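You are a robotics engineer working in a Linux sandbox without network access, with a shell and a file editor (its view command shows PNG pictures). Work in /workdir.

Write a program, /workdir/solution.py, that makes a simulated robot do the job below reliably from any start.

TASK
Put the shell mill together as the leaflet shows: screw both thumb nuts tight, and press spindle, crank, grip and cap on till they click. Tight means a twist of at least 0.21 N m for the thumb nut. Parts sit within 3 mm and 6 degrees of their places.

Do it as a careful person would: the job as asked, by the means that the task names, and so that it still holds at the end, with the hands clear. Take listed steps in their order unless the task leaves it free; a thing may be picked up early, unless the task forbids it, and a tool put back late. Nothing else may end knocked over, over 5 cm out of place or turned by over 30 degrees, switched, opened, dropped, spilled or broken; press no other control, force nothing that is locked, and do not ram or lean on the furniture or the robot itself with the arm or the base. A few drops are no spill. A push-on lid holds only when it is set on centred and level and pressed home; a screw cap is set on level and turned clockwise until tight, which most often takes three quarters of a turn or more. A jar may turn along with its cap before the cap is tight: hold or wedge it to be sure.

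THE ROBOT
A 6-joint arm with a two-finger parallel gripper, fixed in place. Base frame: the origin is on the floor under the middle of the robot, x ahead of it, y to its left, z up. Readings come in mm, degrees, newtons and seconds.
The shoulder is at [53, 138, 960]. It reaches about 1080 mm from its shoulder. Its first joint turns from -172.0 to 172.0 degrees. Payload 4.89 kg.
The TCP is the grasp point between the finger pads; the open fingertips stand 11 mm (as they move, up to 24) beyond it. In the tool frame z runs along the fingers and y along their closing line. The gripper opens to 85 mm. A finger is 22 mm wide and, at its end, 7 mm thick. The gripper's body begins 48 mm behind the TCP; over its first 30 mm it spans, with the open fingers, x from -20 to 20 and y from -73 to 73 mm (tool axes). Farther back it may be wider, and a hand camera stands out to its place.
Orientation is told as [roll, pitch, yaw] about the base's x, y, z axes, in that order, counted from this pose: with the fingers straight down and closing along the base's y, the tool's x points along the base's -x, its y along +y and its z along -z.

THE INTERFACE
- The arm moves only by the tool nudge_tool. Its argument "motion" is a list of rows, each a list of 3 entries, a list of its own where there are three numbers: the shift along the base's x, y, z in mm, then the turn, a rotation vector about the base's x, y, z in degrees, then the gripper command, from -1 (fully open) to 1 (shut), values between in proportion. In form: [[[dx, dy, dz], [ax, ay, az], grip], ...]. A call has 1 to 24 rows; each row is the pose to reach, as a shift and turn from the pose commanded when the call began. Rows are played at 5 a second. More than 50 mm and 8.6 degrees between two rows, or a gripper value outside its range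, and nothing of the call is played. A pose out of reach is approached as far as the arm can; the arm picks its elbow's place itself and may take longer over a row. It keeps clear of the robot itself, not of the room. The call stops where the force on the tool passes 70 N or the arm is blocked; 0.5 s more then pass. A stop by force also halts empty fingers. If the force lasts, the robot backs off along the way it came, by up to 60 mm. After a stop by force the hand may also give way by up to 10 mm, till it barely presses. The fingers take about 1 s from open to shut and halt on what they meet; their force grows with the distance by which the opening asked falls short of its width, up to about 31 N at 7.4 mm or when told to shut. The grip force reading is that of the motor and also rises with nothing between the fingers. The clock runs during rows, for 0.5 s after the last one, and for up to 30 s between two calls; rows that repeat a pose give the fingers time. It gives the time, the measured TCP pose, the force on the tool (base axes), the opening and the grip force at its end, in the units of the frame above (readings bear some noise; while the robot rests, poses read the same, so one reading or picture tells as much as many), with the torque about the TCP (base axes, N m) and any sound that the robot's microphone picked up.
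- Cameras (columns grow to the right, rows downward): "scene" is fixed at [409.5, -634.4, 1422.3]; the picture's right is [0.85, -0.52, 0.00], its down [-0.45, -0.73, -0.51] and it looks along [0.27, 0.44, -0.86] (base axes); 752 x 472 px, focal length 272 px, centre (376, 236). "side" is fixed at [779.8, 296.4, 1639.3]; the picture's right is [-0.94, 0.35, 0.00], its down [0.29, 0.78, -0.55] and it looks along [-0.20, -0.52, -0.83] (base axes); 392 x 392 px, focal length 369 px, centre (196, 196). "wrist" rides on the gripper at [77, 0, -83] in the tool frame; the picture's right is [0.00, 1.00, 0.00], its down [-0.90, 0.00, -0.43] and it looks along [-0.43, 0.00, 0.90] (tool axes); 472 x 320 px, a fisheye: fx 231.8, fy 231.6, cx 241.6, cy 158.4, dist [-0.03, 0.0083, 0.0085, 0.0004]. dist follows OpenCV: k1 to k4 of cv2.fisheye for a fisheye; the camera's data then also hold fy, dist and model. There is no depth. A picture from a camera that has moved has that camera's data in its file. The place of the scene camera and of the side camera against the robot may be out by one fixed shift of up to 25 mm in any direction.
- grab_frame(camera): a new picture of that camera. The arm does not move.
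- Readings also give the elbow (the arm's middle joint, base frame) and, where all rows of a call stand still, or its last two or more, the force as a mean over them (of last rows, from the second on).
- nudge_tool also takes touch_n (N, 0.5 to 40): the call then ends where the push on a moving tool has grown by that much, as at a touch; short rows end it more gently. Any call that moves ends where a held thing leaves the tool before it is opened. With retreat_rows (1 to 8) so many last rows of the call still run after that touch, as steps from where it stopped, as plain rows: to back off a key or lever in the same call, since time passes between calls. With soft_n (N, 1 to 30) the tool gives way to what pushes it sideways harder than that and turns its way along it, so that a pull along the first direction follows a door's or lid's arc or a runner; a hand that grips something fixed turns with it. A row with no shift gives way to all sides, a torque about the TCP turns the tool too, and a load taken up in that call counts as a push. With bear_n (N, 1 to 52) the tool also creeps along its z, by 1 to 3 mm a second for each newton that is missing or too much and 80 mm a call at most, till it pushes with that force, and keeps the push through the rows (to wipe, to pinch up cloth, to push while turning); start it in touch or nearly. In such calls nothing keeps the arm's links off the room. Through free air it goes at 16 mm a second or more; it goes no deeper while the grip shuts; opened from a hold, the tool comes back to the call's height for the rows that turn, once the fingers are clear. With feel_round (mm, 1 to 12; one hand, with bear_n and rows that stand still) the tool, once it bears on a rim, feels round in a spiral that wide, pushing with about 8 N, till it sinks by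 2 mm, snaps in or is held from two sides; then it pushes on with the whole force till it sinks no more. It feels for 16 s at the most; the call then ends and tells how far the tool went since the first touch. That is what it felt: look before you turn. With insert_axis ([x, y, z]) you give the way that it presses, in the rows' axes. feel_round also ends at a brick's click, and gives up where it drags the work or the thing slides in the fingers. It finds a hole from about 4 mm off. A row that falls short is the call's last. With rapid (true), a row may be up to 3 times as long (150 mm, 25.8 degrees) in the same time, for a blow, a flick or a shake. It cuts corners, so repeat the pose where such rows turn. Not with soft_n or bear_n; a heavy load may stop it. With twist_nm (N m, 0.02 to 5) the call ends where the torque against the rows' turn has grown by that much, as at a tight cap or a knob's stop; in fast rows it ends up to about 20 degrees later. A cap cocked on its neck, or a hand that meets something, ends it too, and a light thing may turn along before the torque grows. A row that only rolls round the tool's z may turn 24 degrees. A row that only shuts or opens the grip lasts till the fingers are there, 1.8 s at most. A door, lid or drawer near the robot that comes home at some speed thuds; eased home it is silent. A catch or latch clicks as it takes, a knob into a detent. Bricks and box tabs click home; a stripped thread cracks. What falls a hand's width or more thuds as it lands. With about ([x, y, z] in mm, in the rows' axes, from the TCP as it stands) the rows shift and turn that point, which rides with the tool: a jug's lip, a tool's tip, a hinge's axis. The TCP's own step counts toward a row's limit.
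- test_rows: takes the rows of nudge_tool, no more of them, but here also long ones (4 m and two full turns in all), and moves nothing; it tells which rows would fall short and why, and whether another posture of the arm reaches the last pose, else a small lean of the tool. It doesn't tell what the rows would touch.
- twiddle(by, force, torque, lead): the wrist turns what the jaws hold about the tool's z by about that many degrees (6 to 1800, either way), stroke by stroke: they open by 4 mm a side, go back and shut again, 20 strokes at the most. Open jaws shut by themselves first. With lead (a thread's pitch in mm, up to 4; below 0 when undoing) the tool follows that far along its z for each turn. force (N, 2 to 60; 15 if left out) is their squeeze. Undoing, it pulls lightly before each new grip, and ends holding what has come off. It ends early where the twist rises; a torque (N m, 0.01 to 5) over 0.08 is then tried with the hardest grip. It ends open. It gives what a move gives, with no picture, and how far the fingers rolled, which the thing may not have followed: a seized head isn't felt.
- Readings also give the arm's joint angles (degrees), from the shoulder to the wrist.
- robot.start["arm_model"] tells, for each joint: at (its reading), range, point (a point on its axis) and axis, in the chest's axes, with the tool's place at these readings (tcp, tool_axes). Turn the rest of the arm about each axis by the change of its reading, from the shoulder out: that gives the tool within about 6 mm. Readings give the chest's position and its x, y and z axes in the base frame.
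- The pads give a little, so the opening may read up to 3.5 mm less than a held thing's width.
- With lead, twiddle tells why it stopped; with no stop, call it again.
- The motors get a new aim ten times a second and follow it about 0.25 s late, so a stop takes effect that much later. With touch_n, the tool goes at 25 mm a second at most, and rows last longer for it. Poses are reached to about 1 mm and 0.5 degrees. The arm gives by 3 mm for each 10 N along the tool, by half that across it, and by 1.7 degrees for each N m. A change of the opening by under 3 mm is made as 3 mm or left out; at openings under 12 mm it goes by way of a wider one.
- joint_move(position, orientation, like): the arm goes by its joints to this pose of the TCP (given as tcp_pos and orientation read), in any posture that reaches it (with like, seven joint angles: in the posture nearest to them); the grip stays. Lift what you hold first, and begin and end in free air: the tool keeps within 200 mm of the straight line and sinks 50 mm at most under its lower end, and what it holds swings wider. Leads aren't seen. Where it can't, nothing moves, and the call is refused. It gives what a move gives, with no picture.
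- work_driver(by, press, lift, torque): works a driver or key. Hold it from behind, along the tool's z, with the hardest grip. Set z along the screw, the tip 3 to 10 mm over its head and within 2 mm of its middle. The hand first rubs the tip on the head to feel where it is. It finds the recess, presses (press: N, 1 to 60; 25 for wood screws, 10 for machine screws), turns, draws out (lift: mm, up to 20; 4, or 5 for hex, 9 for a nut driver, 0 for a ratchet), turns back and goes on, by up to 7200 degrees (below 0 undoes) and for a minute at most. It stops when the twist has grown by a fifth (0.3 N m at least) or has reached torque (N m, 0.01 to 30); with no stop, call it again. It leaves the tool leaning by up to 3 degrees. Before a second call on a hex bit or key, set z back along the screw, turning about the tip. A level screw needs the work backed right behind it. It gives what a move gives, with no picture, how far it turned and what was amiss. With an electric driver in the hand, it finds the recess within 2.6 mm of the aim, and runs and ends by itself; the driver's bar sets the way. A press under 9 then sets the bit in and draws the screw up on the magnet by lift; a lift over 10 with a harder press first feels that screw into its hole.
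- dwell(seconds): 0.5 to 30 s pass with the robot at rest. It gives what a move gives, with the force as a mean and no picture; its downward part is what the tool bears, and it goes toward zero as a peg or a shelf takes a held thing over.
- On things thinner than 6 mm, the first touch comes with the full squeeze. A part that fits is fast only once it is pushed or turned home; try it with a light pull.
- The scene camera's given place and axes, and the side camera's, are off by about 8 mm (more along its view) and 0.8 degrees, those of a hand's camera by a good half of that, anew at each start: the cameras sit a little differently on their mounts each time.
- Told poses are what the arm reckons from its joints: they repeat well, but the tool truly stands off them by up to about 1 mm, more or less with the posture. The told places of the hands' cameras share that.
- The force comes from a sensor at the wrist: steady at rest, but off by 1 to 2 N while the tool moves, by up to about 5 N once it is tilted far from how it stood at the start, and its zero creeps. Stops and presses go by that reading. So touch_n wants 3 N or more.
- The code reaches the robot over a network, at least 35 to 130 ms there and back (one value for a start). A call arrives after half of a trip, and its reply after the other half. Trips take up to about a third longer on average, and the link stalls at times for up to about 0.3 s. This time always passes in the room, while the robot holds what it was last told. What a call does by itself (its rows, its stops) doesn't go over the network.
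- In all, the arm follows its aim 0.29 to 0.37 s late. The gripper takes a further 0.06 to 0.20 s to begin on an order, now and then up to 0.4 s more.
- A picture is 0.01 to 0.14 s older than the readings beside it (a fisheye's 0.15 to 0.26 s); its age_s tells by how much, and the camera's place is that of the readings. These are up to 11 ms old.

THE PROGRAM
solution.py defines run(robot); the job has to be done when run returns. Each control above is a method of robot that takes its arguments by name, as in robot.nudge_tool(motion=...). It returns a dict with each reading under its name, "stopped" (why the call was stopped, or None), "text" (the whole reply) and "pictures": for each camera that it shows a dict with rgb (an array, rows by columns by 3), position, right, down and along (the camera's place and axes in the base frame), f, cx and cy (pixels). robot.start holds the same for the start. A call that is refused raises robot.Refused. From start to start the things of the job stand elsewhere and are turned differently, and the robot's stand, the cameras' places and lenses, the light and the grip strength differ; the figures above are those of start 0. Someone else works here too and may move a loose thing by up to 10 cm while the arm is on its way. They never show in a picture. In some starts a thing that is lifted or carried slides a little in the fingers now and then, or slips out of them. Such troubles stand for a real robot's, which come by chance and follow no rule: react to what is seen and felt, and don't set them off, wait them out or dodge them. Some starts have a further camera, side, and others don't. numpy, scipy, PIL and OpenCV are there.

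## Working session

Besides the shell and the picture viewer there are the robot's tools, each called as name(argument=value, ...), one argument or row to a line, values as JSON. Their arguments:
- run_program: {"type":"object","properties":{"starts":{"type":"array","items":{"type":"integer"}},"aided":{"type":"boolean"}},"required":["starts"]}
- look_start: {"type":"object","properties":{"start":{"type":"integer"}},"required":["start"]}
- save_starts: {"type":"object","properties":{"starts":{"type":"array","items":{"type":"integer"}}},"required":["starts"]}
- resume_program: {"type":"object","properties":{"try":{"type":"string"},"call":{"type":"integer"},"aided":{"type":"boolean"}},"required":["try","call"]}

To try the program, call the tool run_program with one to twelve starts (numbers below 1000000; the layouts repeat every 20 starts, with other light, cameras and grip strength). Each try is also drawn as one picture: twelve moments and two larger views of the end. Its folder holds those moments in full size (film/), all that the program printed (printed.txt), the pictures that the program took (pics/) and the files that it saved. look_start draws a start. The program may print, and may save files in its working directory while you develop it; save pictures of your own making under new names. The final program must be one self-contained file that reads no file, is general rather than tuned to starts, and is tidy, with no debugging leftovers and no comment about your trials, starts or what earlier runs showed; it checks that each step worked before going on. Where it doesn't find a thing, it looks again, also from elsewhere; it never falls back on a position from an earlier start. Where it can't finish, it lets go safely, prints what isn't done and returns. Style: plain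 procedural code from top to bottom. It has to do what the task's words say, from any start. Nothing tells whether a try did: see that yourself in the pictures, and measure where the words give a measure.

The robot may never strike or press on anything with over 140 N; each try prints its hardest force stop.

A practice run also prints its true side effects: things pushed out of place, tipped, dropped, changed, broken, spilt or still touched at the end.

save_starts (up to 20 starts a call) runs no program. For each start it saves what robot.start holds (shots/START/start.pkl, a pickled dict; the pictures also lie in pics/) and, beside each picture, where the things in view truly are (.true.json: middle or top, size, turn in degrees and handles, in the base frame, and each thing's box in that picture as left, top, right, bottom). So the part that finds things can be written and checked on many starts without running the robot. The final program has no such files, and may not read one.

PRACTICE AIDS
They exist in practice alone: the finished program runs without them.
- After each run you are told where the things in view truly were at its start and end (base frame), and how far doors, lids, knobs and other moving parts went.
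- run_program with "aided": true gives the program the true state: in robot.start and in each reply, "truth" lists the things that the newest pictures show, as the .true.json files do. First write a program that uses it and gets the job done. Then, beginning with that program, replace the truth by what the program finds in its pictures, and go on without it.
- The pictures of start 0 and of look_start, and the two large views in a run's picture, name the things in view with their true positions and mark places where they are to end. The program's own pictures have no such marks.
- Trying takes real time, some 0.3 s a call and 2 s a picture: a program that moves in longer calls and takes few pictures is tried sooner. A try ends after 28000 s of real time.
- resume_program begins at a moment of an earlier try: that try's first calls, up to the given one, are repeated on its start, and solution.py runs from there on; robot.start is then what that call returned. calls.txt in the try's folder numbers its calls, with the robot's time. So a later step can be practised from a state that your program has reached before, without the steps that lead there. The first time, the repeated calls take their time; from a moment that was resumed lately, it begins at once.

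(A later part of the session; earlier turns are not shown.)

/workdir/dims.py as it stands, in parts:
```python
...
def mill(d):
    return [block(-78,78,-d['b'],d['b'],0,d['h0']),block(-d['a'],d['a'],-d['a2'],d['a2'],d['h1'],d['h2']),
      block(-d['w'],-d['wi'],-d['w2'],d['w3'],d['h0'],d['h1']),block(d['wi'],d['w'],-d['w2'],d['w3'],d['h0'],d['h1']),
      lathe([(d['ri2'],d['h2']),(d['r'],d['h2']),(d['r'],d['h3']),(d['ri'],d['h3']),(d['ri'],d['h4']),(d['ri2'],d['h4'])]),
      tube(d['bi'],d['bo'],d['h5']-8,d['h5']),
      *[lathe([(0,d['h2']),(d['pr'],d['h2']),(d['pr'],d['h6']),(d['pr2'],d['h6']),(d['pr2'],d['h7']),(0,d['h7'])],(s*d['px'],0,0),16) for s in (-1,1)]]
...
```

View /workdir/v/a.png

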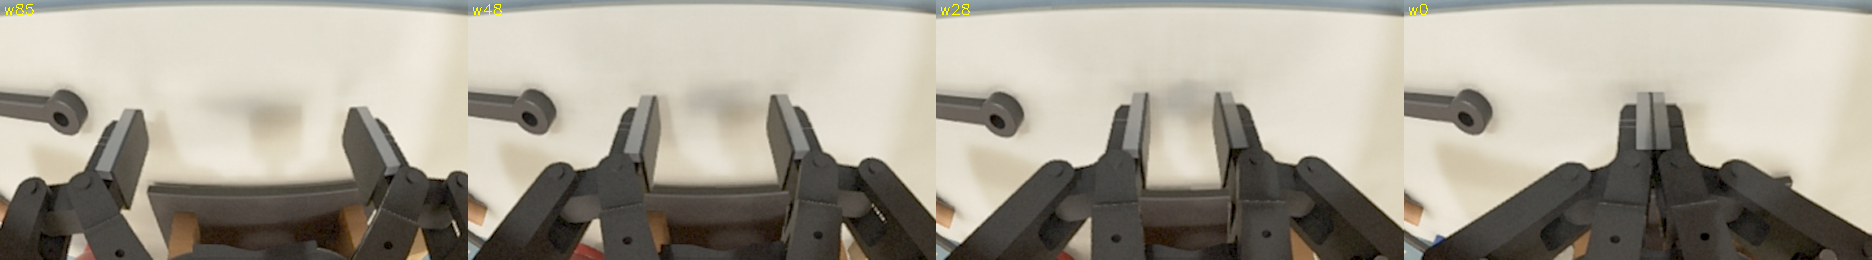

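View /workdir/v/b.png

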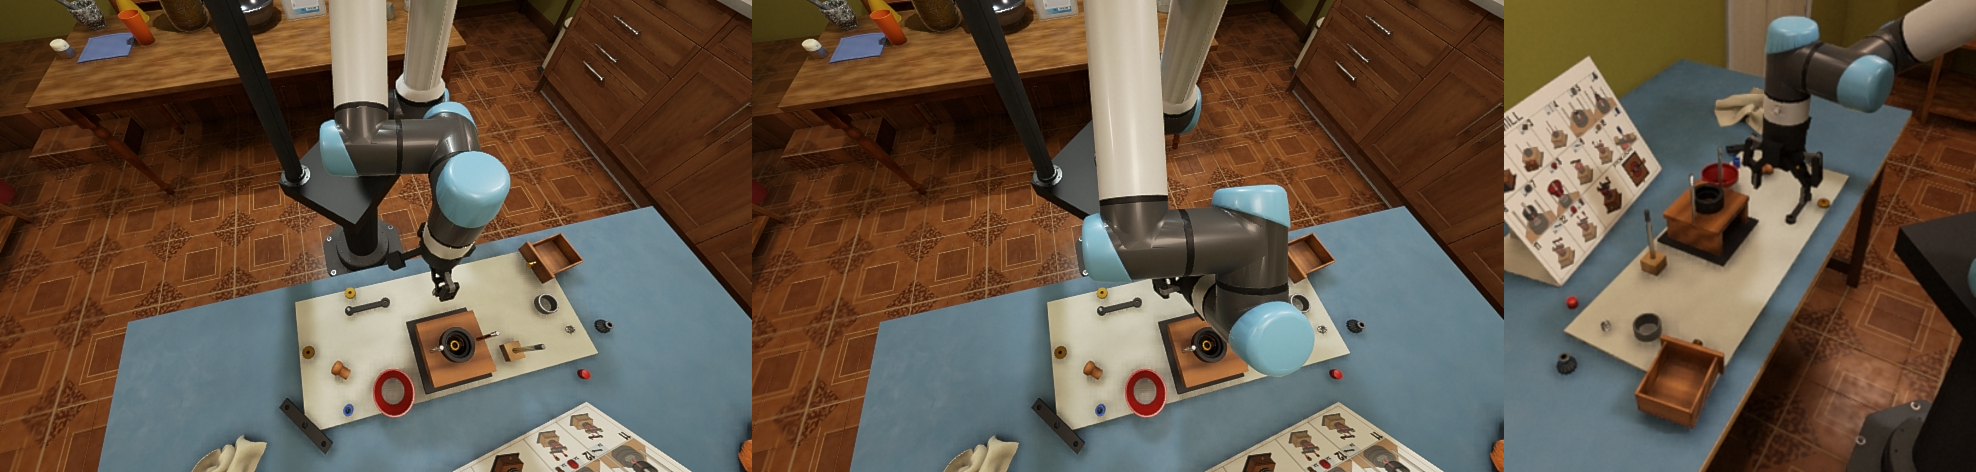

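```bash
cd /workdir; mkdir -p src; cat > src/a_geom.py <<'E'
"""Puts the shell mill together: finds each part with the hand camera, fits its shape, and sets it in its place.

Lengths are in mm and angles in degrees.  A pose is a 4 x 4 matrix.  The mill's frame has its origin under the
middle of the mill, x to the right, y to the back and z up.  A part's frame stands as the part does in the mill.
"""
from itertools import product
from types import SimpleNamespace

import cv2
import numpy as np
from numpy.linalg import inv, norm
from scipy.spatial.transform import Rotation

W = SimpleNamespace()  # what is known of the robot and the table


class Trouble(Exception):
    """A step did not work."""


# ---------------------------------------------------------------- poses

DOWN = np.diag([-1.0, 1.0, -1.0, 1.0])
UP = np.array([0.0, 0.0, 1.0])


def shift(x=0.0, y=0.0, z=0.0):
    pose = np.eye(4)
    pose[:3, 3] = x, y, z
    return pose


def turn(x=0.0, y=0.0, z=0.0):
    pose = np.eye(4)
    pose[:3, :3] = cv2.Rodrigues(np.radians([float(x), float(y), float(z)]))[0]
    return pose


def apply(pose, points):
    return np.asarray(points, float) @ pose[:3, :3].T + pose[:3, 3]


def unit(vectors):
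    return vectors / (norm(vectors, axis=-1, keepdims=True) + 1e-12)


def rotvec(pose):
    return Rotation.from_matrix(pose[..., :3, :3]).as_rotvec(degrees=True)


def about(point, motion):
    """The motion, made round a point."""
    return shift(*point) @ motion @ shift(*-np.asarray(point, float))


def tilt(pose):
    return np.degrees(np.arccos(np.clip(pose[2, 2], -1, 1)))


def heading(vector):
    return np.degrees(np.arctan2(vector[1], vector[0]))


def hand(yaw, lean=0.0):
    """The fingers down, the hand leaning towards yaw; a lean above zero raises the camera."""
    return turn(z=yaw) @ turn(y=lean) @ DOWN


def line(start, end, step, angle_step=7.0):
    """Evenly spaced poses from one pose to another."""
    way, swing = end[:3, 3] - start[:3, 3], rotvec(end @ inv(start))
    count = int(max(1, np.ceil(norm(way) / step), np.ceil(norm(swing) / angle_step)))
    return [shift(*way * s) @ about(start[:3, 3], turn(*swing * s)) @ start for s in np.arange(1, count + 1) / count]


E
cat > src/b_models.py <<'E'
# ---------------------------------------------------------------- shapes

def lathe(profile, at=np.eye(4), sides=24):
    """A turned solid from its closed profile of (radius, height)."""
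    angles = np.arange(sides) * 2 * np.pi / sides
    grow = 2 / (1 + np.cos(np.pi / sides))
    corners = [(grow * r * np.cos(a), grow * r * np.sin(a), z) for r, z in profile for a in angles]
    rings = [np.arange(sides) + sides * (i % len(profile)) for i in range(len(profile) + 1)]
    faces = [np.stack([a, np.roll(a, -1), np.roll(b, -1), b], 1) for a, b in zip(rings, rings[1:])]
    return apply(at, corners), np.vstack(faces)


def tube(inner, outer, low, high, at=np.eye(4), sides=24):
    return lathe([(inner, low), (outer, low), (outer, high), (inner, high)], at, sides)


def block(xs, ys, zs):
    faces = [(0, 1, 3, 2), (4, 6, 7, 5), (0, 4, 5, 1), (2, 3, 7, 6), (0, 2, 6, 4), (1, 5, 7, 3)]
    return np.array(list(product(sorted(xs), sorted(ys), sorted(zs))), float), np.array(faces)


def mesh(*solids):
    """Joins solids, and lists each edge with its two faces."""
    firsts = np.cumsum([0] + [len(corners) for corners, _ in solids])
    corners = np.vstack([corners for corners, _ in solids])
    faces = np.vstack([faces + first for (_, faces), first in zip(solids, firsts)])
    normals = np.cross(corners[faces[:, 2]] - corners[faces[:, 0]], corners[faces[:, 3]] - corners[faces[:, 1]])
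    real = norm(normals, axis=1) > 1e-6
    faces, normals = faces[real], unit(normals[real])
    sides = {}
    for number, face in enumerate(faces):
        for ends in zip(face, np.roll(face, 1)):
            sides.setdefault(tuple(sorted(ends)), []).append(number)
    edges = np.array([[*ends, *pair] for ends, pair in sides.items() if len(pair) == 2])
    low, high = corners.min(0), corners.max(0)
    return SimpleNamespace(corners=corners, faces=faces, normals=normals, edges=edges, middle=(low + high) / 2,
                           size=high - low, sharp=np.sum(normals[edges[:, 2]] * normals[edges[:, 3]], 1) < 0.6)


def skin(shape, step):
    """Points all over a shape."""
    points = []
    for a, b, c, d in shape.corners[shape.faces]:
        s = np.linspace(0, 1, int(max(norm(b - a), norm(c - d)) / step) + 2)[:, None, None]
        t = np.linspace(0, 1, int(norm(d - a) / step) + 2)[None, :, None]
        points.append(((a + s * (b - a)) * (1 - t) + (d + s * (c - d)) * t).reshape(-1, 3))
    points = np.vstack(points)
    return points[np.unique(np.round(points / (0.7 * step)), axis=0, return_index=True)[1]]


POST_X, POST_TOP = 52.0, 178.0
HOLDER = shift(-140, 40)  # the block in which the spindle stands
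MILL = mesh(block((-78, 78), (-78, 78), (0, 10)), block((-66, 66), (-60, 64), (62.5, 74)),
            block((-62, -48), (-60, 60), (10, 62.5)), block((48, 62), (-60, 60), (10, 62.5)),
            lathe([(20, 74), (33, 74), (33, 104), (25.6, 104), (25.6, 90), (20, 90)], sides=32),
            *[tube(0, 4, 74, POST_TOP, shift(x), 12) for x in (-POST_X, POST_X)])
SHAPES = {
    'drawer': mesh(block((-53.5, 53.5), (-44, -36), (0, 50)), block((-45, 45), (-36, 64), (0, 4)),
                   block((-45, -41), (-36, 64), (0, 44)), block((41, 45), (-36, 64), (0, 44)),
                   block((-45, 45), (60, 64), (0, 44)),
                   lathe([(0, 44), (4, 44), (4, 54), (9, 54), (9, 63.5), (0, 63.5)], shift(z=27) @ turn(x=90), 12)),
    'spindle': mesh(lathe([(0, 0), (3.3, 0), (5, 2), (5, 140), (3.3, 142), (0, 142)], sides=16)),
    'spring': mesh(tube(6.5, 8, 0, 12)),
    'cone': mesh(lathe([(5.5, 0), (15.6, 0), (15.6, 8), (8.7, 20), (8.7, 28), (5.5, 28)])),
    'ring': mesh(lathe([(17.5, 0), (24, 0), (24, 22), (21, 22)], sides=32)),
    'hopper': mesh(lathe([(25, 0), (28, 0), (28, 11), (43, 34), (43, 46), (40, 46), (40, 35), (25, 12)], sides=40)),
    'bar': mesh(block((-66, 66), (-11, 11), (0, 10)),
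                *[tube(r, r + 0.01, -0.01, 10.01, shift(x), 16) for r, x in ((4.9, -POST_X), (5.8, 0), (4.9, POST_X))]),
    'nut': mesh(lathe([(4.3, 0), (9, 0), (9, 4), (13.7, 4), (13.7, 14), (4.3, 14)])),
    'spacer': mesh(tube(5.5, 10, 0, 22.7)),
    'crank': mesh(tube(5.5, 12, 0, 12), block((9.7, 83.5), (-7, 7), (0.01, 9)), tube(0, 11, 0, 12, shift(92)),
                  tube(0, 3, 12, 30, shift(92), 12)),
    'cap': mesh(lathe([(5.4, 0), (9.8, 0), (9.8, 12), (9.2, 15.5), (5, 16.7), (0, 17), (0, 12), (5.4, 12)])),
    'grip': mesh(lathe([(3.5, 0), (11, 0), (11, 19.5), (14.8, 25), (14.8, 33), (12.5, 37), (7, 39.5), (0, 40),
                        (0, 19), (3.5, 19)])),
}
SKINS = {kind: skin(shape, 2.5) for kind, shape in SHAPES.items()}

# The steps of the leaflet: each part, and where it ends in the mill's frame.
PLACES = {'drawer': shift(0, -24, 10), 'spindle': shift(z=64), 'spring': shift(z=77), 'cone': shift(z=89),
          'ring': shift(z=90), 'hopper': shift(z=104), 'bar': shift(z=150), 'left nut': shift(-POST_X, 0, 160),
          'right nut': shift(POST_X, 0, 160), 'spacer': shift(z=160), 'crank': shift(z=183), 'cap': shift(z=195),
          'grip': shift(92, 0, 195)}


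def kind_of(name):
    return name.split()[-1]


def fingertip(width):
    """How far the fingertips stand beyond the TCP at this opening."""
    return 24.5 - 56 * (1 - np.sqrt(1 - (width / 114.3 - 0.087) ** 2))


def gripper(width, spare=0.0):
    """The fingers and their links in the tool's frame."""
    tip, half, solids = fingertip(width) + spare, width / 2, []
    for side in (-1, 1):
        solids += [block((-11 - spare, 11 + spare), (side * (half - spare), side * (half + 7 + spare)), (tip - 38, tip)),
                   block((-8, 8), (side * (half + 7), side * (half + 14)), (tip - 40, tip - 14)),
                   block((-19, 19), (side * max(half - 2, 0), side * (half + 27)), (-48, tip - 40))]
    return solids


def hand_points(width):
    """Points all over the hand and its camera, in the tool's frame."""
    span = 55 + 18 * width / 85
    body = mesh(block((-20, 20), (-span, span), (-85, -48)), tube(0, 44, -170, -80, sides=12),
                block((30, 70), (-12, 12), (-135, -100)), block((60, 108), (-24, 24), (-125, -70)))
    return np.vstack([skin(mesh(*gripper(width)), 5.0), skin(body, 16.0)])


E
cat > src/c_fit.py <<'E'
# ---------------------------------------------------------------- fitting shapes to pictures

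CAMERA = shift(77.0, 0.0, -83.4) @ turn(y=-25.5) @ turn(z=90)  # the hand camera in the tool's frame, as told


def make_view(picture):
    told = np.eye(4)
    told[:3] = np.stack([picture[key] for key in ('right', 'down', 'along', 'position')], 1)
    told[:3, :3] = Rotation.from_matrix(told[:3, :3]).as_matrix()
    return SimpleNamespace(image=picture['rgb'].astype(np.float32), told=told, pose=told @ W.mount, lens=picture,
                           tool=told @ inv(CAMERA), screens=[])


def project(view, points):
    """Where points of the base frame lie in the picture."""
    local = (points - view.pose[:3, 3]) @ view.pose[:3, :3]
    lens = view.lens
    if lens.get('model') != 'fisheye':
        return local[..., :2] / np.maximum(local[..., 2:], 1e-3) * lens['f'] + [lens['cx'], lens['cy']]
    radius = np.hypot(local[..., 0], local[..., 1]) + 1e-9
    angle = np.arctan2(radius, local[..., 2])
    bent = angle * np.polyval([*lens['dist'][::-1], 1.0], angle ** 2)
    return local[..., :2] * (bent / radius)[..., None] * [lens['f'], lens['fy']] + [lens['cx'], lens['cy']]


def in_picture(view, pixels):
    rows, columns = view.image.shape[:2]
    inside = np.all((pixels > 3) & (pixels < [columns - 4, rows - 4]), -1)
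    if view.lens.get('model') == 'fisheye':
        inside &= norm(pixels - [view.lens['cx'], view.lens['cy']], axis=-1) < 235
    return inside


def facing(shape, eye):
    return np.sum(shape.normals * (eye - shape.corners[shape.faces[:, 0]]), 1) > 0


def hidden(shape, points, eye):
    """Which points the shape hides from the eye, all in the shape's frame."""
    front = facing(shape, eye)
    corners, normals, rays = shape.corners[shape.faces[front]] - eye, shape.normals[front], points - eye
    walls = np.cross(corners, np.roll(corners, -1, 1))
    within = np.ones((len(points), len(corners)), bool)
    for side in range(4):
        within &= rays @ walls[:, side].T <= 1e-6
    share = np.sum(normals * corners[:, 0], 1) / np.minimum(rays @ normals.T, -1e-9)
    return np.any(within & (share < 1 - 1.2 / norm(rays, axis=1)[:, None]), 1)


def screened(view, points, screens=()):
    """Which points of the base frame the hand or other known things hide in this view."""
    out = np.zeros(len(points), bool)
    for shape, pose in [*view.screens, *screens]:
        back = inv(pose)
        out |= hidden(shape, apply(back, points), apply(back, view.pose[:3, 3]))
    return out


def outline(shape, pose, view, screens=(), spacing=2.5):
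    """Points on the edges that the view should show, their directions, and which lie on the silhouette."""
    eye = apply(inv(pose), view.pose[:3, 3])
    front = facing(shape, eye)
    a, b = front[shape.edges[:, 2]], front[shape.edges[:, 3]]
    shown = (a != b) | (a & shape.sharp)
    starts, ends = shape.corners[shape.edges[shown, 0]], shape.corners[shape.edges[shown, 1]]
    lengths = norm(unit(ends - eye) - unit(starts - eye), axis=1) * view.lens['f'] + 1e-9
    total = np.cumsum(lengths)
    marks = np.arange(spacing / 2, total[-1], max(spacing, total[-1] / 700))
    i = np.searchsorted(total, marks)
    points = ends[i] - (ends - starts)[i] * ((total[i] - marks) / lengths[i])[:, None]
    seen = ~hidden(shape, points, eye)
    points = apply(pose, points)
    seen &= in_picture(view, project(view, points))
    seen[seen] = ~screened(view, points[seen], screens)
    return points[seen], unit(ends - starts)[i][seen] @ pose[:3, :3].T, (a != b)[shown][i][seen]


def find_edges(view, points, directions, reach):
    """Searches across each model edge.  Gives the miss in pixels, its weight and its slope by the point's place."""
    pixels = project(view, points)
    slopes = np.stack([project(view, points + 0.1 * axis) - pixels for axis in np.eye(3)], 2) / 0.1
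    along = unit(np.einsum('nij,nj->ni', slopes, directions))
    across = along[:, ::-1] * [1, -1]
    steps = np.arange(-np.ceil(reach) - 1, np.ceil(reach) + 1.1, 0.5)
    grid = pixels[:, None] + steps[:, None] * across[:, None]
    colours = sum(cv2.remap(view.image, (grid + k * along[:, None]).astype(np.float32), None, cv2.INTER_CUBIC)
                  for k in (-1, 0, 1)) / 3
    contrast = norm(colours[:, 2:] - colours[:, :-2], axis=2)
    left, middle, right, steps = contrast[:, :-2], contrast[:, 1:-1], contrast[:, 2:], steps[2:-2]
    merit = (middle >= left) * (middle >= right) * np.minimum(middle, 60) * np.exp(-0.5 * (steps / (0.6 * reach)) ** 2)
    best = np.arange(len(points)), merit.argmax(1)
    miss = steps[best[1]] + 0.25 * (left - right)[best] / np.minimum((left - 2 * middle + right)[best], -1e-6)
    weight = (merit[best] > 0) * np.clip((middle[best] - 4) / 16, 0, 1)
    return np.where(weight > 0, miss, 0), weight, np.einsum('ni,nij->nj', across, slopes)


def fit(shape, pose, views, spread=(10, 10, 10, 20, 20, 20), axes=np.eye(4), reaches=(5, 4, 3, 2, 1.5), screens=(),
        guess=None):
    """Moves a pose till the shape's edges lie on those in the views.  Gives it, and the share of edges found.

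    spread says how far (mm, degrees) it may well lie from the guess, along and round the given axes.
    """
    guess = pose if guess is None else guess
    frame = np.kron(np.eye(2), axes[:3, :3].T) / np.array(spread, float)[:, None]
    share = 0.0
    for reach in reaches:
        middle, rows, misses, weights = apply(pose, shape.middle), [], [], []
        for view in views:
            points, directions, _ = outline(shape, pose, view, screens)
            if len(points) > 3:
                miss, weight, slope = find_edges(view, points, directions, reach)
                rows.append(np.hstack([slope, np.radians(np.cross(points - middle, slope))]))
                misses.append(miss)
                weights.append(weight)
        if not rows:
            return pose, 0.0
        rows, misses, weights = np.vstack(rows), np.concatenate(misses), np.concatenate(weights)
        off = np.r_[middle - apply(guess, shape.middle), rotvec(pose @ inv(guess))]
        step = np.zeros(6)
        for _ in range(5):
            trusted = rows.T * weights / (1 + ((misses - rows @ step) / (reach / 3)) ** 2)
            step = np.linalg.solve(trusted @ rows + frame.T @ frame, trusted @ misses - frame.T @ frame @ off)
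        pose = shift(*step[:3]) @ about(middle, turn(*step[3:])) @ pose
        share = np.mean(np.sqrt(weights) * np.exp(-0.5 * ((misses - rows @ step) / 0.7) ** 2))
    return pose, share


def calibrate(views, reaches):
    """Fits the mill's place and the hand camera's true seat on its mount to several views at once."""
    for reach in reaches:
        rows, misses, weights = [], [], []
        for view in views:
            view.pose = view.told @ W.mount
            points, directions, _ = outline(MILL, W.mill, view)
            above = apply(inv(W.mill), points)[:, 2] > 12
            miss, weight, slope = find_edges(view, points[above], directions[above], reach)
            axes, rays = view.pose[:3, :3], points[above] - view.pose[:3, 3]
            swing = np.cross(points[above] - W.mill[:3, 3], slope)[:, 2:]
            rows.append(np.hstack([slope, np.radians(swing), -slope @ axes, -np.radians(np.cross(rays, slope)) @ axes]))
            misses.append(miss)
            weights.append(weight)
        rows, misses, weights = np.vstack(rows), np.concatenate(misses), np.concatenate(weights)
        stiffness = np.diag(1 / np.array([50, 50, 50, 20, 2, 2, 2, 0.2, 0.2, 0.2]) ** 2)
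        off = np.r_[np.zeros(4), W.mount[:3, 3], rotvec(W.mount)]
        step = np.zeros(10)
        for _ in range(6):
            trusted = rows.T * weights / (1 + ((misses - rows @ step) / (reach / 3)) ** 2)
            step = np.linalg.solve(trusted @ rows + stiffness, trusted @ misses - stiffness @ off)
        W.mill = shift(*step[:3]) @ W.mill @ turn(z=step[3])
        W.mount = W.mount @ shift(*step[4:7]) @ turn(*step[7:])
    for view in views:
        view.pose = view.told @ W.mount
    return np.mean(np.sqrt(weights) * np.exp(-0.5 * ((misses - rows @ step) / 0.7) ** 2))


E
cat > src/d_motion.py <<'E'
# ---------------------------------------------------------------- the arm

JOINTS = [0, 1, 3, 4, 5, 6]  # the readings that belong to real joints


def arm_links(angles):
    """For rows of joint angles: the tool's pose, and a point on each joint's axis with that axis."""
    model = W.robot.start['arm_model'] if not hasattr(W, 'arm') else W.arm
    pose, points, axes = np.tile(W.chest, (len(angles), 1, 1)), [], []
    for column, joint in enumerate(JOINTS):
        point, axis = np.array(model['point'][joint]), unit(np.array(model['axis'][joint]))
        points.append(pose[:, :3, :3] @ point + pose[:, :3, 3])
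        axes.append(pose[:, :3, :3] @ axis)
        step = np.tile(np.eye(4), (len(angles), 1, 1))
        step[:, :3, :3] = Rotation.from_rotvec(np.outer(angles[:, column] - model['at'][joint], axis), True).as_matrix()
        step[:, :3, 3] = point - step[:, :3, :3] @ point
        pose = pose @ step
    tool = shift(*model['tcp'])
    tool[:3, :3] = Rotation.from_matrix(np.array(model['tool_axes']).T).as_matrix()
    return pose @ tool, np.stack(points, 1), np.stack(axes, 1)


def arm_angles(poses):
    """The elbow-up joint angles for these poses of the tool, and which of them the arm takes with ease."""
    poses = np.array(poses)
    wrists = poses[:, :3, 3] - 240 * poses[:, :3, 2]
    base = np.degrees(np.arctan2(wrists[:, 1], wrists[:, 0]) - np.arcsin(133 / np.maximum(norm(wrists[:, :2], axis=1), 140)))
    angles = np.tile([0.0, 15, 95, 110, 90, 0], (len(poses), 1))
    angles[:, 0] = base
    left = np.swapaxes(arm_links(angles)[0][:, :3, :3], 1, 2) @ poses[:, :3, :3]
    angles[:, 5] = np.degrees(np.arctan2(left[:, 1, 0] - left[:, 0, 1], left[:, 0, 0] + left[:, 1, 1]))
    for _ in range(12):
        tools, points, axes = arm_links(angles)
        swing = np.radians(rotvec(poses[:, :3, :3] @ np.swapaxes(tools[:, :3, :3], 1, 2)))
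        miss = np.hstack([(poses - tools)[:, :3, 3] / 300, swing])
        moves = np.concatenate([np.cross(axes, tools[:, None, :3, 3] - points) / 300, axes], 2)
        step = np.linalg.solve(moves @ np.swapaxes(moves, 1, 2) + 1e-3 * np.eye(6), moves @ miss[..., None])[..., 0]
        angles += np.degrees(step / np.maximum(1, np.abs(step).max(1, keepdims=True) / 0.5))
    angles[:, 5] = (angles[:, 5] + 180) % 360 - 180
    within = np.all((angles > [-160, -80, 18, -40, 25, -160]) & (angles < [160, 100, 152, 240, 155, 160]), 1)
    return angles, within & (norm(miss, axis=1) < 0.01)


def note(reply):
    """Keeps a reply's readings."""
    W.reply = reply
    W.read = shift(*reply['tcp_pos'])
    W.read[:3, :3] = Rotation.from_euler('xyz', reply['orientation'], degrees=True).as_matrix() @ DOWN[:3, :3]
    W.tool = shift(*W.bias) @ W.read
    W.width, W.angles = reply['width'], np.array(reply['joint angles'])[JOINTS]
    W.force = np.array(reply.get('mean force', reply['contact_force']))
    return reply


def play(poses, opening=None, rest=0, **options):
    """Leads the tool through the poses.  Gives why it stopped short, or None."""
    W.opening = W.opening if opening is None else opening
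    grip = float(np.clip(1 - W.opening / 42.5, -1, 1))
    poses = list(poses) + [poses[-1]] * rest
    while poses:
        count = len(poses) if len(poses) <= 24 else min(24, len(poses) - rest - 1)
        batch, poses = poses[:count], poses[count:]
        rows = [[(pose[:3, 3] - W.aim[:3, 3]).tolist(), rotvec(pose @ inv(W.aim)).tolist(), grip] for pose in batch]
        stopped = note(W.robot.nudge_tool(motion=rows, **options))['stopped']
        W.aim = batch[-1]
        astray = norm((W.aim - W.tool)[:3, 3]) > 1.2 or norm(rotvec(W.aim @ inv(W.tool))) > 0.6
        if stopped or 'bear_n' in options or (astray and rest and not poses and norm(W.force) < 6):
            W.aim = W.tool
        if stopped:
            return stopped
    return None


def move(pose, step=15.0, opening=None, rest=0, **options):
    return play(line(W.aim, pose, step), opening, rest, **options)


def set_opening(width):
    play([W.aim], width, rest=2)


def snap():
    """A view from the hand camera.  Its pose also tells the small fixed error of the tool's readings."""
    view = make_view(W.robot.grab_frame(camera='wrist')['pictures']['wrist'])
    view.screens = [(mesh(*gripper(W.width, 1.0), block((-22, 22), (-75, 75), (-70, -44))), view.tool)]
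    change = (view.tool[:3, 3] - W.tool[:3, 3]) * (0.3 if W.bias.any() else 1.0)
    W.bias, W.tool, W.aim = W.bias + change, shift(*change) @ W.tool, shift(*change) @ W.aim
    return view


# ---------------------------------------------------------------- keeping clear

CELL, CORNER, CELLS = 2.0, np.array([-760.0, -420.0]), (760, 500)  # a map of heights in the mill's frame
BOARD = (-340, 340, -190, 90)  # the white board's edges in the mill's frame
BOARD_THICK = 10.0


def cells(points):
    """The map's cells under points of the mill's frame."""
    index = ((points[..., :2] - CORNER) / CELL).astype(int)
    return np.clip(index[..., 0], 0, CELLS[0] - 1), np.clip(index[..., 1], 0, CELLS[1] - 1)


def ground(points):
    """The height of the board or the table under points of the mill's frame."""
    x, y = points[..., 0], points[..., 1]
    return np.where((x > BOARD[0]) & (x < BOARD[1]) & (y > BOARD[2]) & (y < BOARD[3]), 0.0, -BOARD_THICK)


def height_map(without=None):
    """The heights of all that is known to stand on the table, a little widened."""
    heights = W.fixed.copy()
    for part in W.parts:
        if part is not without and part is not W.held:
            points = apply(inv(W.mill) @ part.pose, SKINS[part.kind])
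            np.maximum.at(heights, cells(points), points[:, 2] + 2)
    return cv2.dilate(heights, np.ones((3, 3), np.uint8))


def room(poses, points, heights):
    """For each pose of the tool, how far these points of it stay above the map."""
    local = inv(W.mill) @ np.array(poses)
    points = points @ np.swapaxes(local[:, :3, :3], 1, 2) + local[:, None, :3, 3]
    return (points[..., 2] - heights[cells(points)]).min(1)


def arm_room(angles, heights):
    """For each posture, how far the wrist and the forearm stay above the map."""
    tools, points, axes = arm_links(angles)
    wrist = tools[:, :3, 3] - 142 * tools[:, :3, 2]
    joints = [wrist, points[:, 5], points[:, 4], points[:, 3], (points[:, 3] * 3 + points[:, 2]) / 4]
    centres = np.stack(joints + [(a + b) / 2 for a, b in zip(joints, joints[1:])], 1)
    ball = 68 * unit(np.array([p for p in product((-2, -1, 0, 1, 2), (-2, -1, 0, 1, 2), (-2, -1, 0)) if any(p)], float))
    points = apply(inv(W.mill), (centres[:, 1:, None] + ball).reshape(len(angles), -1, 3))
    wide = cv2.dilate(heights, np.ones((15, 15), np.uint8))
    return (points[..., 2] - wide[cells(points)]).min(1)


def carried_points(width):
    points = hand_points(width)
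    return points if W.held is None else np.vstack([points, apply(W.in_hand, SKINS[W.held.kind][::3])])


def travel(goal, opening=None, rest=2):
    """Goes up, across and down to a pose, no higher than is needed to clear what stands in the way."""
    angles, _ = arm_angles([goal])
    heights = height_map()
    wide = cv2.dilate(heights, np.ones((9, 9), np.uint8))
    points = carried_points(max(W.width, W.opening if opening is None else opening))
    start, end = W.aim[:3, 3], goal[:3, 3]
    shares = np.linspace(0, 1, int(max(norm(end - start) / 12, norm(angles - W.angles) / 3)) + 2)
    across = arm_links(W.angles + np.outer(shares, angles[0] - W.angles))[0]
    across[:, :3, 3] = start + np.outer(shares, end - start)
    across[0], across[-1] = W.aim, goal
    wanted = np.minimum(14, np.minimum(room([W.aim], points, wide) + 40 * shares, room([goal], points, wide) + 40 * (1 - shares)) - 1)
    for level in np.arange(min(start[2], end[2]), W.mill[2, 3] + 420, 15):
        raised = across.copy()
        raised[:, 2, 3] = np.maximum(raised[:, 2, 3], level)
        if np.all(room(raised, points, wide) >= wanted) and np.all(arm_room(arm_angles(raised[::4])[0], heights) > 5):
            break
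    else:
        raise Trouble('no free way for the hand')
    stopped = play(paced([W.aim, *raised, goal]), opening, rest)
    if stopped:
        raise Trouble(stopped)


def paced(poses):
    """Rows along a path that start and end gently and slow down at its corners."""
    fine = [poses[0]]
    for pose in poses[1:]:
        fine += line(fine[-1], pose, 3.0, 0.8)
    fine = np.array(fine)
    ways = np.diff(fine[:, :3, 3], axis=0)
    costs = np.maximum(norm(ways, axis=1) / 40, norm(rotvec(fine[1:] @ inv(fine[:-1])), axis=1) / 7.4)
    slow = np.r_[1, norm(np.diff(unit(ways), axis=0), axis=1) > 0.7].astype(float)
    slow[-1] = 1
    done = np.cumsum(costs)
    nearest = np.abs(done[:, None] - done[slow > 0]).min(1)
    clock = np.cumsum(costs / np.clip(np.sqrt(nearest + 0.05), 0.3, 1))
    ticks = np.linspace(0, clock[-1], int(np.ceil(clock[-1])) + 2)[1:]
    return list(fine[1:][np.minimum(np.searchsorted(clock, ticks), len(clock) - 1)])[:-1] + [poses[-1]]


def camera_pose(target, yaw, pitch, distance):
    """The tool's pose at which its camera looks at a point from this far, pitch degrees under the level."""
    pose = hand(heading(W.mill[:3, 0]) + yaw, pitch - 64.5)
    camera = pose @ CAMERA @ W.mount
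    return shift(*(target - distance * camera[:3, 2] - camera[:3, 3])) @ pose


E
cat > dev.py <<'E'


# ---------------------------------------------------------------- DEV
import pickle, os, time, traceback
np.set_printoptions(precision=2, suppress=True, linewidth=200)
NAMES = {'mill drawer': 'drawer', 'coil spring': 'spring', 'cone burr': 'cone', 'ring burr': 'ring', 'red hopper': 'hopper', 'bridge bar': 'bar', 'blue spacer': 'spacer', 'mill spindle': 'spindle', 'thumb nut': 'nut', 'crank arm': 'crank', 'crank grip': 'grip', 'spindle cap': 'cap'}
class Proxy:
    def __init__(s, robot): s.r = robot; s.start = robot.start; s.Refused = robot.Refused; s.n = 0; s.truth = robot.start.get('truth', []); s.log = open('log.txt', 'w')
    def __getattr__(s, name):
        f = getattr(s.r, name)
        def call(**k):
            r = f(**k); s.n += 1
            if 'truth' in r: s.truth = r['truth']
            if 'tcp_pos' in r:
                known = ('time', 'tcp_pos', 'orientation', 'contact_force', 'torque', 'width', 'grasp_force', 'joint angles', 'elbow', 'joints allow', 'chest', 'mean force', 'truth')
                extra = [l for l in r['text'].split('\n') if not l.startswith(known)]
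                p = apply(inv(W.mill), np.array(r['tcp_pos']) + W.bias) if hasattr(W, 'mill') else r['tcp_pos']
                F = np.array(r['contact_force']) @ W.mill[:3, :3] if hasattr(W, 'mill') else 0
                print(s.n, name, len(k.get('motion', [])), {a: b for a, b in k.items() if a != 'motion'}, 't', r['time'], 'p', np.round(p, 1), 'F', np.round(F, 1), 'T', r['torque'], 'w', r['width'], r['grasp_force'], ' | '.join(extra), file=s.log, flush=True)
            else: print(s.n, name, k if name != 'test_rows' else r['text'], file=s.log, flush=True)
            return r
        return call
def say(*a):
    print(f'[{W.robot.n}]', *a); print('   #', *a, file=W.robot.log, flush=True)
def desc(pose, frame=None):
    T = inv(W.mill if frame is None else frame) @ pose
    return f'{np.round(T[:3, 3], 1)} ax {np.round(np.degrees(np.arcsin(np.clip(T[:2, 2], -1, 1))), 1)} tilt {tilt(T):.1f} yaw {heading(T[:3, 0]):.1f}'
def true_pose(kind=None):
    return [(NAMES[t['name']], np.round(apply(inv(W.mill), t['centre']), 1).tolist(), t['tilt'], t['yaw']) for t in W.robot.truth if t['name'] in NAMES and kind in (None, NAMES[t['name']])]
def keep(tag):
    pickle.dump({k: v for k, v in vars(W).items() if k != 'robot'}, open(f'state_{tag}.pkl', 'wb')); say('KEEP', tag)
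def restore(robot, path):
    vars(W).update(pickle.load(open(path, 'rb'))); W.robot = Proxy(robot)
def draw(name, view, items, size=400):
    P = [project(view, outline(s, T, view)[0]) for s, T in items]
    uv = project(view, apply(items[0][1], items[0][0].corners)); c = (uv.max(0) + uv.min(0)) / 2; k = size / ((uv.max(0) - uv.min(0)).max() + 30)
    A = np.array([[-k, 0, size / 2 + k * c[0]], [0, -k, size / 2 + k * c[1]]])
    im = cv2.warpAffine((255 * (view.image / 255) ** .65).astype(np.uint8), A, (size, size), flags=cv2.INTER_CUBIC)[:, :, ::-1].copy()
    for uv, col in zip(P, ((0, 255, 0), (255, 255, 0), (255, 0, 255))):
        for p in uv @ A[:, :2].T + A[:, 2]: cv2.circle(im, (int(p[0] * 8), int(p[1] * 8)), 8, col, -1, cv2.LINE_AA, 3)
    if name: cv2.imwrite(f'd{W.robot.n:03d}_{name}.png', im)
    return im
E
cat > t_cal.py <<'E'
exec(''.join(open(f'src/{n}.py').read() for n in ('a_geom','b_models','c_fit','d_motion'))+open('dev.py').read())
W.mount=np.eye(4); W.mill=shift(555,-250,750)@turn(z=-133)
vs=[make_view(pickle.load(open(f'runs/005_start0/box{i}.pkl','rb'))[0]) for i in range(6)]
t=time.time(); print(calibrate(vs,(12,10,8,6,4,3,2,1.5,1.5)),time.time()-t); print(W.mill[:3,3],heading(W.mill[:3,0]),W.mount[:3,3],rotvec(W.mount),np.load('cal0.npy'))
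print(CAMERA)
r=pickle.load(open('shots/0/start.pkl','rb')); W.arm=r['arm_model']; W.chest=shift(*r['chest position']); W.bias=np.zeros(3); note(r)
print(arm_links(W.angles[None])[0][0],W.tool)
t=time.time(); print(arm_angles([shift(400,-270,900)@hand(45),shift(400,-270,900)@hand(-45,35),shift(400,-270,774)@hand(-45),shift(400,-270,774)@hand(100,50)]),time.time()-t)
print(len(hand_points(30)),{k:len(v) for k,v in SKINS.items()})
E
python3 t_cal.py
```

```text
0.7435851209743625 0.1703805923461914
[ 551.19 -254.07  750.25] -135.00633369857383 [-2.24  1.34 -6.12] [0.42 0.12 0.01] [-2.17  1.76 -5.69  0.51  0.03  0.09]
[[  0.    -0.9   -0.43  77.  ]
 [  1.     0.     0.     0.  ]
 [  0.    -0.43   0.9  -83.4 ]
 [  0.     0.     0.     1.  ]]
[[  -1.     -0.     -0.    536.29]
 [  -0.      1.      0.    160.28]
 [   0.      0.     -1.   1046.72]
 [   0.      0.      0.      1.  ]] [[  -1.     0.    -0.   536.8]
 [   0.     1.     0.   160.3]
 [   0.     0.    -1.  1046.6]
 [   0.     0.     0.     1. ]]
(array([[ -56.45,    0.68,  127.63,  128.3 ,   90.  , -101.45],
       [ -53.59,   19.3 ,  102.41,   87.  ,   94.91,   -7.05],
       [ -56.44,   18.12,  134.46,  152.57,   90.  ,  -11.44],
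       [ -40.63,   48.82,  146.45,  237.92,  119.07, -152.19]]), array([ True,  True,  True,  True])) 0.005438804626464844
1443 {'drawer': 10218, 'spindle': 970, 'spring': 216, 'cone': 1076, 'ring': 1444, 'hopper': 4848, 'bar': 1808, 'nut': 648, 'spacer': 664, 'crank': 1643, 'cap': 618, 'grip': 1134}
```

```bash
cd /workdir; cat > src/f_grasp.py <<'E'
# ---------------------------------------------------------------- taking hold

# Round parts: the band that the pads take (width, from, to), and the lowest that a fingertip may reach.
BANDS = {'spindle': (10, 100, 140, 108), 'spring': (16, 0, 12, 1.5), 'cone': (17.4, 20, 28, 18), 'ring': (48, 0, 22, 9),
         'nut': (27.4, 4, 14, 1.5), 'spacer': (20, 0, 22.7, 3), 'cap': (19.6, 0, 14, 3), 'grip': (29.6, 25, 33, 8)}
# How the hand may lean against a part as that goes into the mill, the best first.
LEANS = {'spindle': (0,), 'spring': (33, 45, 58, -33, -45), 'cone': (33, 45, 58, -33), 'ring': (33, 45, -33), 'nut': (0,),
         'spacer': (0, 20, -20, 35, -35, 50, -50), 'cap': (0, 20, -20, 35, -35, 50, -50),
         'grip': (0, 20, -20, 35, -35, 48, -48)}


def hold(point, yaw, lean, width, depth, aside=0.0, cost=0.0):
    """A way to hold a part: the point lies between the pads, depth behind their tips and aside of their middle."""
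    pose = shift(*point) @ hand(yaw, lean) @ shift(-aside, 0, depth - fingertip(width))
    return SimpleNamespace(pose=pose, width=width, lean=lean, cost=cost, point=np.array(point, float), yaw=yaw)


def round_holds(kind, leans):
    width, low, high, lowest = BANDS[kind]
    band, holds = np.c_[np.zeros((40, 2)), np.linspace(low, high, 40)], []
    for (rank, lean), aside, depth in product(enumerate(leans), (-6, -3, 0, 3, 6), np.arange(-6, 14, 1.5)):
        one = hold((0, 0, (low + high) / 2), 0, lean, width, depth, aside)
        tip = fingertip(width)
        on_pad = apply(inv(one.pose), band)
        touching = np.mean((np.abs(on_pad[:, 0]) < 10.5) & (on_pad[:, 2] < tip) & (on_pad[:, 2] > tip - 37)) * (high - low)
        if touching >= 5.5 and apply(one.pose, [(-11, 0, tip), (11, 0, tip)])[:, 2].min() >= lowest and (lean or not aside):
            cost = 1.5 * rank + 12 * (1 - touching / (high - low)) + 0.15 * abs(aside) + 0.2 * abs(min(depth, 7) - 7)
            holds += [hold(one.point, yaw, lean, width, depth, aside, cost) for yaw in range(0, 360, 15)]
    return holds


def fitting_holds(kind):
    """The holds with which a part can go into the mill."""
    if kind == 'drawer':
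        return [hold((x, -40, 50), yaw, 0, 8, depth, cost=cost) for yaw in (0, 180)
                for x, depth, cost in ((0, 12, 0), (22, 20, 3), (-22, 20, 3))]
    if kind == 'hopper':
        return [hold(apply(turn(z=yaw), (0, side * 41, 46)), yaw, lean, 4, 5, cost=cost) for yaw in range(0, 360, 15)
                for side in (-1, 1) for lean, cost in ((28, 0), (-28, 3))]
    if kind == 'bar':
        return [hold((x, 0, 10), yaw, 0, 22, depth, cost=8 - depth + 2 * ((x > 0) == (yaw > 0)))
                for x in (-30, 30) for yaw in (0, 180) for depth in (7.5, 6)]
    if kind == 'crank':
        return [hold((x, 0, 9), yaw, 0, 14, depth, cost=8 - depth + (x - 28) / 8 + 2 * (yaw > 0))
                for x in (28, 45, 62) for yaw in (0, 180) for depth in (7.5, 6)]
    return round_holds(kind, LEANS[kind])


def seat_for(name, grasp):
    """The part's pose in the mill, turned (where it is round) so that the hand has room; None if out of reach."""
    kind, place = kind_of(name), W.mill @ PLACES[name]
    if kind in ('drawer', 'crank'):
        turns = [0]
    elif kind == 'bar':
        turns = [0, 180]
    else:
        yaws = {'left nut': (0, 180), 'right nut': (180, 0), 'hopper': (0, 180), 'grip': (90, 120, 60)}.get(name, (90,))
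        turns = [yaw - grasp.yaw for yaw in yaws]
    seats = [place @ turn(z=angle) for angle in turns]
    easy = arm_angles([seat @ grasp.pose for seat in seats])[1]
    return seats[np.argmax(easy)] if easy.any() else None


def rank_holds(part, holds):
    """The holds that can be taken where the part lies, the best first, each with the opening to come in with."""
    heights = height_map(without=part)
    wide = cv2.dilate(heights, np.ones((7, 7), np.uint8))
    poses = np.array([part.pose @ grasp.pose for grasp in holds])
    costs = np.array([grasp.cost for grasp in holds], float)
    width, found = holds[0].width, []
    for spare, extra in ((16, 0), (8, 6)):
        opening = min(width + spare, 85)
        pads = np.vstack([skin(mesh(*gripper(w)[::3]), 3.5) for w in (width, opening)])
        whole = hand_points(opening)
        whole = whole[whole[:, 2] < 2]
        good = np.flatnonzero(poses[:, 2, 2] < -0.4)
        if len(good):
            good = good[room(poses[good], pads, heights) > 0.9]
        good = good[np.argsort(costs[good])][:500]
        if len(good):
            good = good[(room(poses[good], whole, heights) > 4) & (room(poses[good] @ shift(z=-12), pads, heights) > 2)]
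        if len(good):
            angles, easy = arm_angles(poses[good])
            easy &= arm_room(angles, heights) > 8
            tight = np.clip(-room(poses[good], pads, wide), 0, 12) / 2 + np.clip(20 - room(poses[good], whole, wide), 0, 20) / 4
            total = costs[good] + extra + tight + np.abs(angles[:, 5]) / 60 + np.abs(angles[:, 4] - 90) / 40
            found += [(cost, holds[i], opening) for cost, i in zip(total[easy], good[easy])]
    return [(grasp, opening) for _, grasp, opening in sorted(found, key=lambda item: item[0])]


E
cat > exp1.py <<'E'
def begin(robot):
    W.robot, W.arm, W.chest = robot, robot.start['arm_model'], shift(*robot.start['chest position'])
    W.bias, W.mount, W.opening, W.parts, W.held = np.zeros(3), np.eye(4), 85.0, [], None
    note(robot.start); W.aim = W.tool

def fixed_map():
    grid = np.stack(np.meshgrid(*[CORNER[i] + CELL * (np.arange(CELLS[i]) + .5) for i in range(2)], indexing='ij'), -1)
    W.fixed = ground(grid).astype(np.float32)
    for P in (skin(MILL, 1.5), apply(HOLDER, skin(mesh(block((-18, 18), (-18, 18), (0, 28))), 1.5))):
        np.maximum.at(W.fixed, cells(P), P[:, 2])
    W.fixed = np.maximum(W.fixed, np.where((abs(grid[..., 0]) < 290) & (grid[..., 1] > 180), np.minimum((grid[..., 1] - 180) * 2.76 - 10, 255), -10)).astype(np.float32)

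def setup(robot):
    begin(Proxy(robot))
    sp = [t for t in robot.start['truth'] if t['name'] == 'mill spindle'][0]['centre']
    W.mill = shift(sp[0], sp[1], 750) @ turn(z=-135) @ shift(140, -40)
    fixed_map()
    for t in robot.start['truth']:
        if t['name'] in NAMES:
            k = NAMES[t['name']]
            W.parts.append(SimpleNamespace(kind=k, name=None, pose=shift(*t['centre']) @ turn(z=t['yaw']) @ turn(x=t['tilt']) @ shift(*-SHAPES[k].middle)))
    views = []
    for yaw, pitch, d in ((90, 90, 235), (0, 70, 235), (30, 45, 230), (90, 40, 230), (150, 45, 230), (180, 70, 235)):
        travel(camera_pose(apply(W.mill, (0, 0, 100)), yaw, pitch, d), rest=3); views.append(snap())
    say('cal', calibrate(views, (12, 10, 8, 6, 4, 3, 2, 1.5, 1.5)), W.mill[:3, 3], heading(W.mill[:3, 0]), W.mount[:3, 3], rotvec(W.mount), W.bias)
    keep('cal')

def examine(part):
    shape = SHAPES[part.kind]; mid = apply(part.pose, shape.middle); views = []
    d = 165 + .45 * max(shape.size)
    for yaw, pitch in ((90, 55), (90, 92)):
        if part.kind == 'spindle': yaw, pitch = (0 if pitch == 55 else 90), 60
        travel(camera_pose(mid, yaw, pitch, d), rest=3); views.append(snap())
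    starts = [part.pose] if part.kind != 'grip' else [about(mid, turn(z=a)) @ part.pose for a in range(0, 360, 30)]
    pose, share = max((fit(shape, s, views) for s in starts), key=lambda x: x[1])
    say(part.kind, 'fit', desc(pose), round(share, 2), 'mid', apply(inv(W.mill) @ pose, shape.middle), true_pose(part.kind))
    if tilt(pose) < 5:
        mid = apply(pose, shape.middle)
        pose = shift(*mid) @ turn(z=heading(pose[:3, 0])) @ shift(*-shape.middle)
        pose, share = fit(shape, pose, views, (5, 5, 5, .01, .01, 10), reaches=(2, 1.5))
    draw(part.kind, views[1], [(shape, pose)])
    part.pose = pose

def in_hand(part):
    view = snap(); shape = SHAPES[part.kind]
    guess = view.tool @ W.in_hand
    pose, share = fit(shape, guess, [view], (3, 1, 2, 2, 4, 1), view.tool, reaches=(4, 3, 2, 1.5, 1.5), screens=[(MILL, W.mill)])
    d = apply(inv(view.tool) @ pose, shape.middle) - apply(W.in_hand, shape.middle)
    say('in hand', part.kind, d, rotvec(inv(view.tool) @ pose @ inv(W.in_hand)), round(share, 2), 'pose', desc(pose), true_pose(part.kind))
    draw('hand_' + part.kind, view, [(shape, pose), (MILL, W.mill)])
    W.in_hand = inv(view.tool) @ pose

def pick(name):
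    kind = kind_of(name)
    part = [p for p in W.parts if p.kind == kind and p.name is None][0]
    examine(part)
    t0 = time.time()
    for grasp, opening in rank_holds(part, fitting_holds(kind)):
        seat = seat_for(name, grasp)
        if seat is not None: break
    else: raise Trouble('no hold')
    say('hold', grasp.point, grasp.yaw, grasp.lean, opening, grasp.cost, round(time.time() - t0, 2))
    goal = part.pose @ grasp.pose
    travel(goal @ shift(z=-45), opening)
    move(goal @ shift(z=-8), 10)
    say('down', move(goal, 3, rest=1, touch_n=6))
    set_opening(0)
    say('width', W.width, grasp.width)
    W.held, W.in_hand = part, inv(W.tool) @ part.pose
    move(shift(z=40) @ W.aim, 6, rest=2)
    in_hand(part)
    return part, grasp, seat

def tool_for(pose): return pose @ inv(W.in_hand)
def height_of(seat): return (inv(seat) @ W.tool @ W.in_hand)[2, 3]
def level(seat):
    now = W.tool @ W.in_hand
    return seat
def release(part, width, back=30):
    part.pose = W.tool @ W.in_hand
    set_opening(width); W.held = None
    move(W.aim @ shift(z=-back), 8)
def show(name):
    snap(); say('TRUE', true_pose(kind_of(name)))

def step(name):
    part, grasp, seat = pick(name); kind = part.kind
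    if kind == 'drawer':
        start = seat @ shift(0, -112, 3.5)
        travel(tool_for(start @ shift(z=30))); move(tool_for(start), 6, rest=2); in_hand(part); move(tool_for(start), 6, rest=1)
        say(move(tool_for(seat @ shift(0, -22, 3)), 4, touch_n=6))
        say(move(tool_for(seat @ shift(0, -22, -1)), 1.5, touch_n=3))
        release(part, 14, 45)
        push = W.mill @ shift(0, -135, 28 + fingertip(0)) @ hand(90)
        travel(push, 0)
        say(move(shift(*W.mill[:3, 1] * 42) @ push, 2.5, touch_n=8), desc(W.tool))
        move(push, 8)
    else:
        entry = {'spindle': 13, 'spring': 129, 'cone': 117, 'ring': 116, 'hopper': 102, 'bar': 56, 'nut': 18, 'spacer': 46, 'crank': 23, 'cap': 11, 'grip': 18}[kind]
        stop = {'spring': 28, 'cone': 0, 'ring': 6.5}.get(kind, -1)
        travel(tool_for(seat @ shift(z=entry + (35 if kind in ('spindle', 'crank', 'cap', 'grip', 'nut', 'spacer') else 12))))
        move(tool_for(seat @ shift(z=entry + 5)), 6, rest=2); in_hand(part)
        move(tool_for(seat @ shift(z=entry + 3)), 3, rest=2); say('above', desc(W.tool @ W.in_hand))
        s = move(tool_for(seat @ shift(z=max(entry - 7, stop))), 2, touch_n=6)
        if not s: s = move(tool_for(seat @ shift(z=stop)), 4, touch_n=6)
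        say(s, 'height', height_of(seat), W.force)
        if kind in ('spindle', 'crank', 'cap', 'grip'):
            play([W.aim] * 12, bear_n=32, insert_axis=[0, 0, -1]) if grasp.lean == 0 else move(tool_for(seat @ shift(z=-6)), 1.5, touch_n=32)
            say('pressed', height_of(seat), W.force)
        if kind == 'nut':
            for i in range(4):
                r = note(W.robot.twiddle(by=1800, force=25, torque=.26, lead=1.25)); W.aim = W.tool; W.opening = W.width
                say(r['text'].split('\n')[-3:], height_of(seat), desc(W.tool))
                if r['stopped']: break
        else: in_hand(part)
        release(part, grasp.width + 10, 25)
    part.pose, part.name = seat, name
    move(shift(z=20) @ W.aim, 10, rest=2); show(name); keep(name.replace(' ', '_'))
E
cat > body.py <<'E'
def run(robot):
    setup(robot)
    for name in PLACES:
        step(name)
E
cat > build.sh <<'E'
#!/bin/bash
cd /workdir; cat src/*.py dev.py "$@" > solution.py; python3 -m py_compile solution.py
E
chmod +x build.sh; ./build.sh exp1.py body.py
```

```text
(no output)
```

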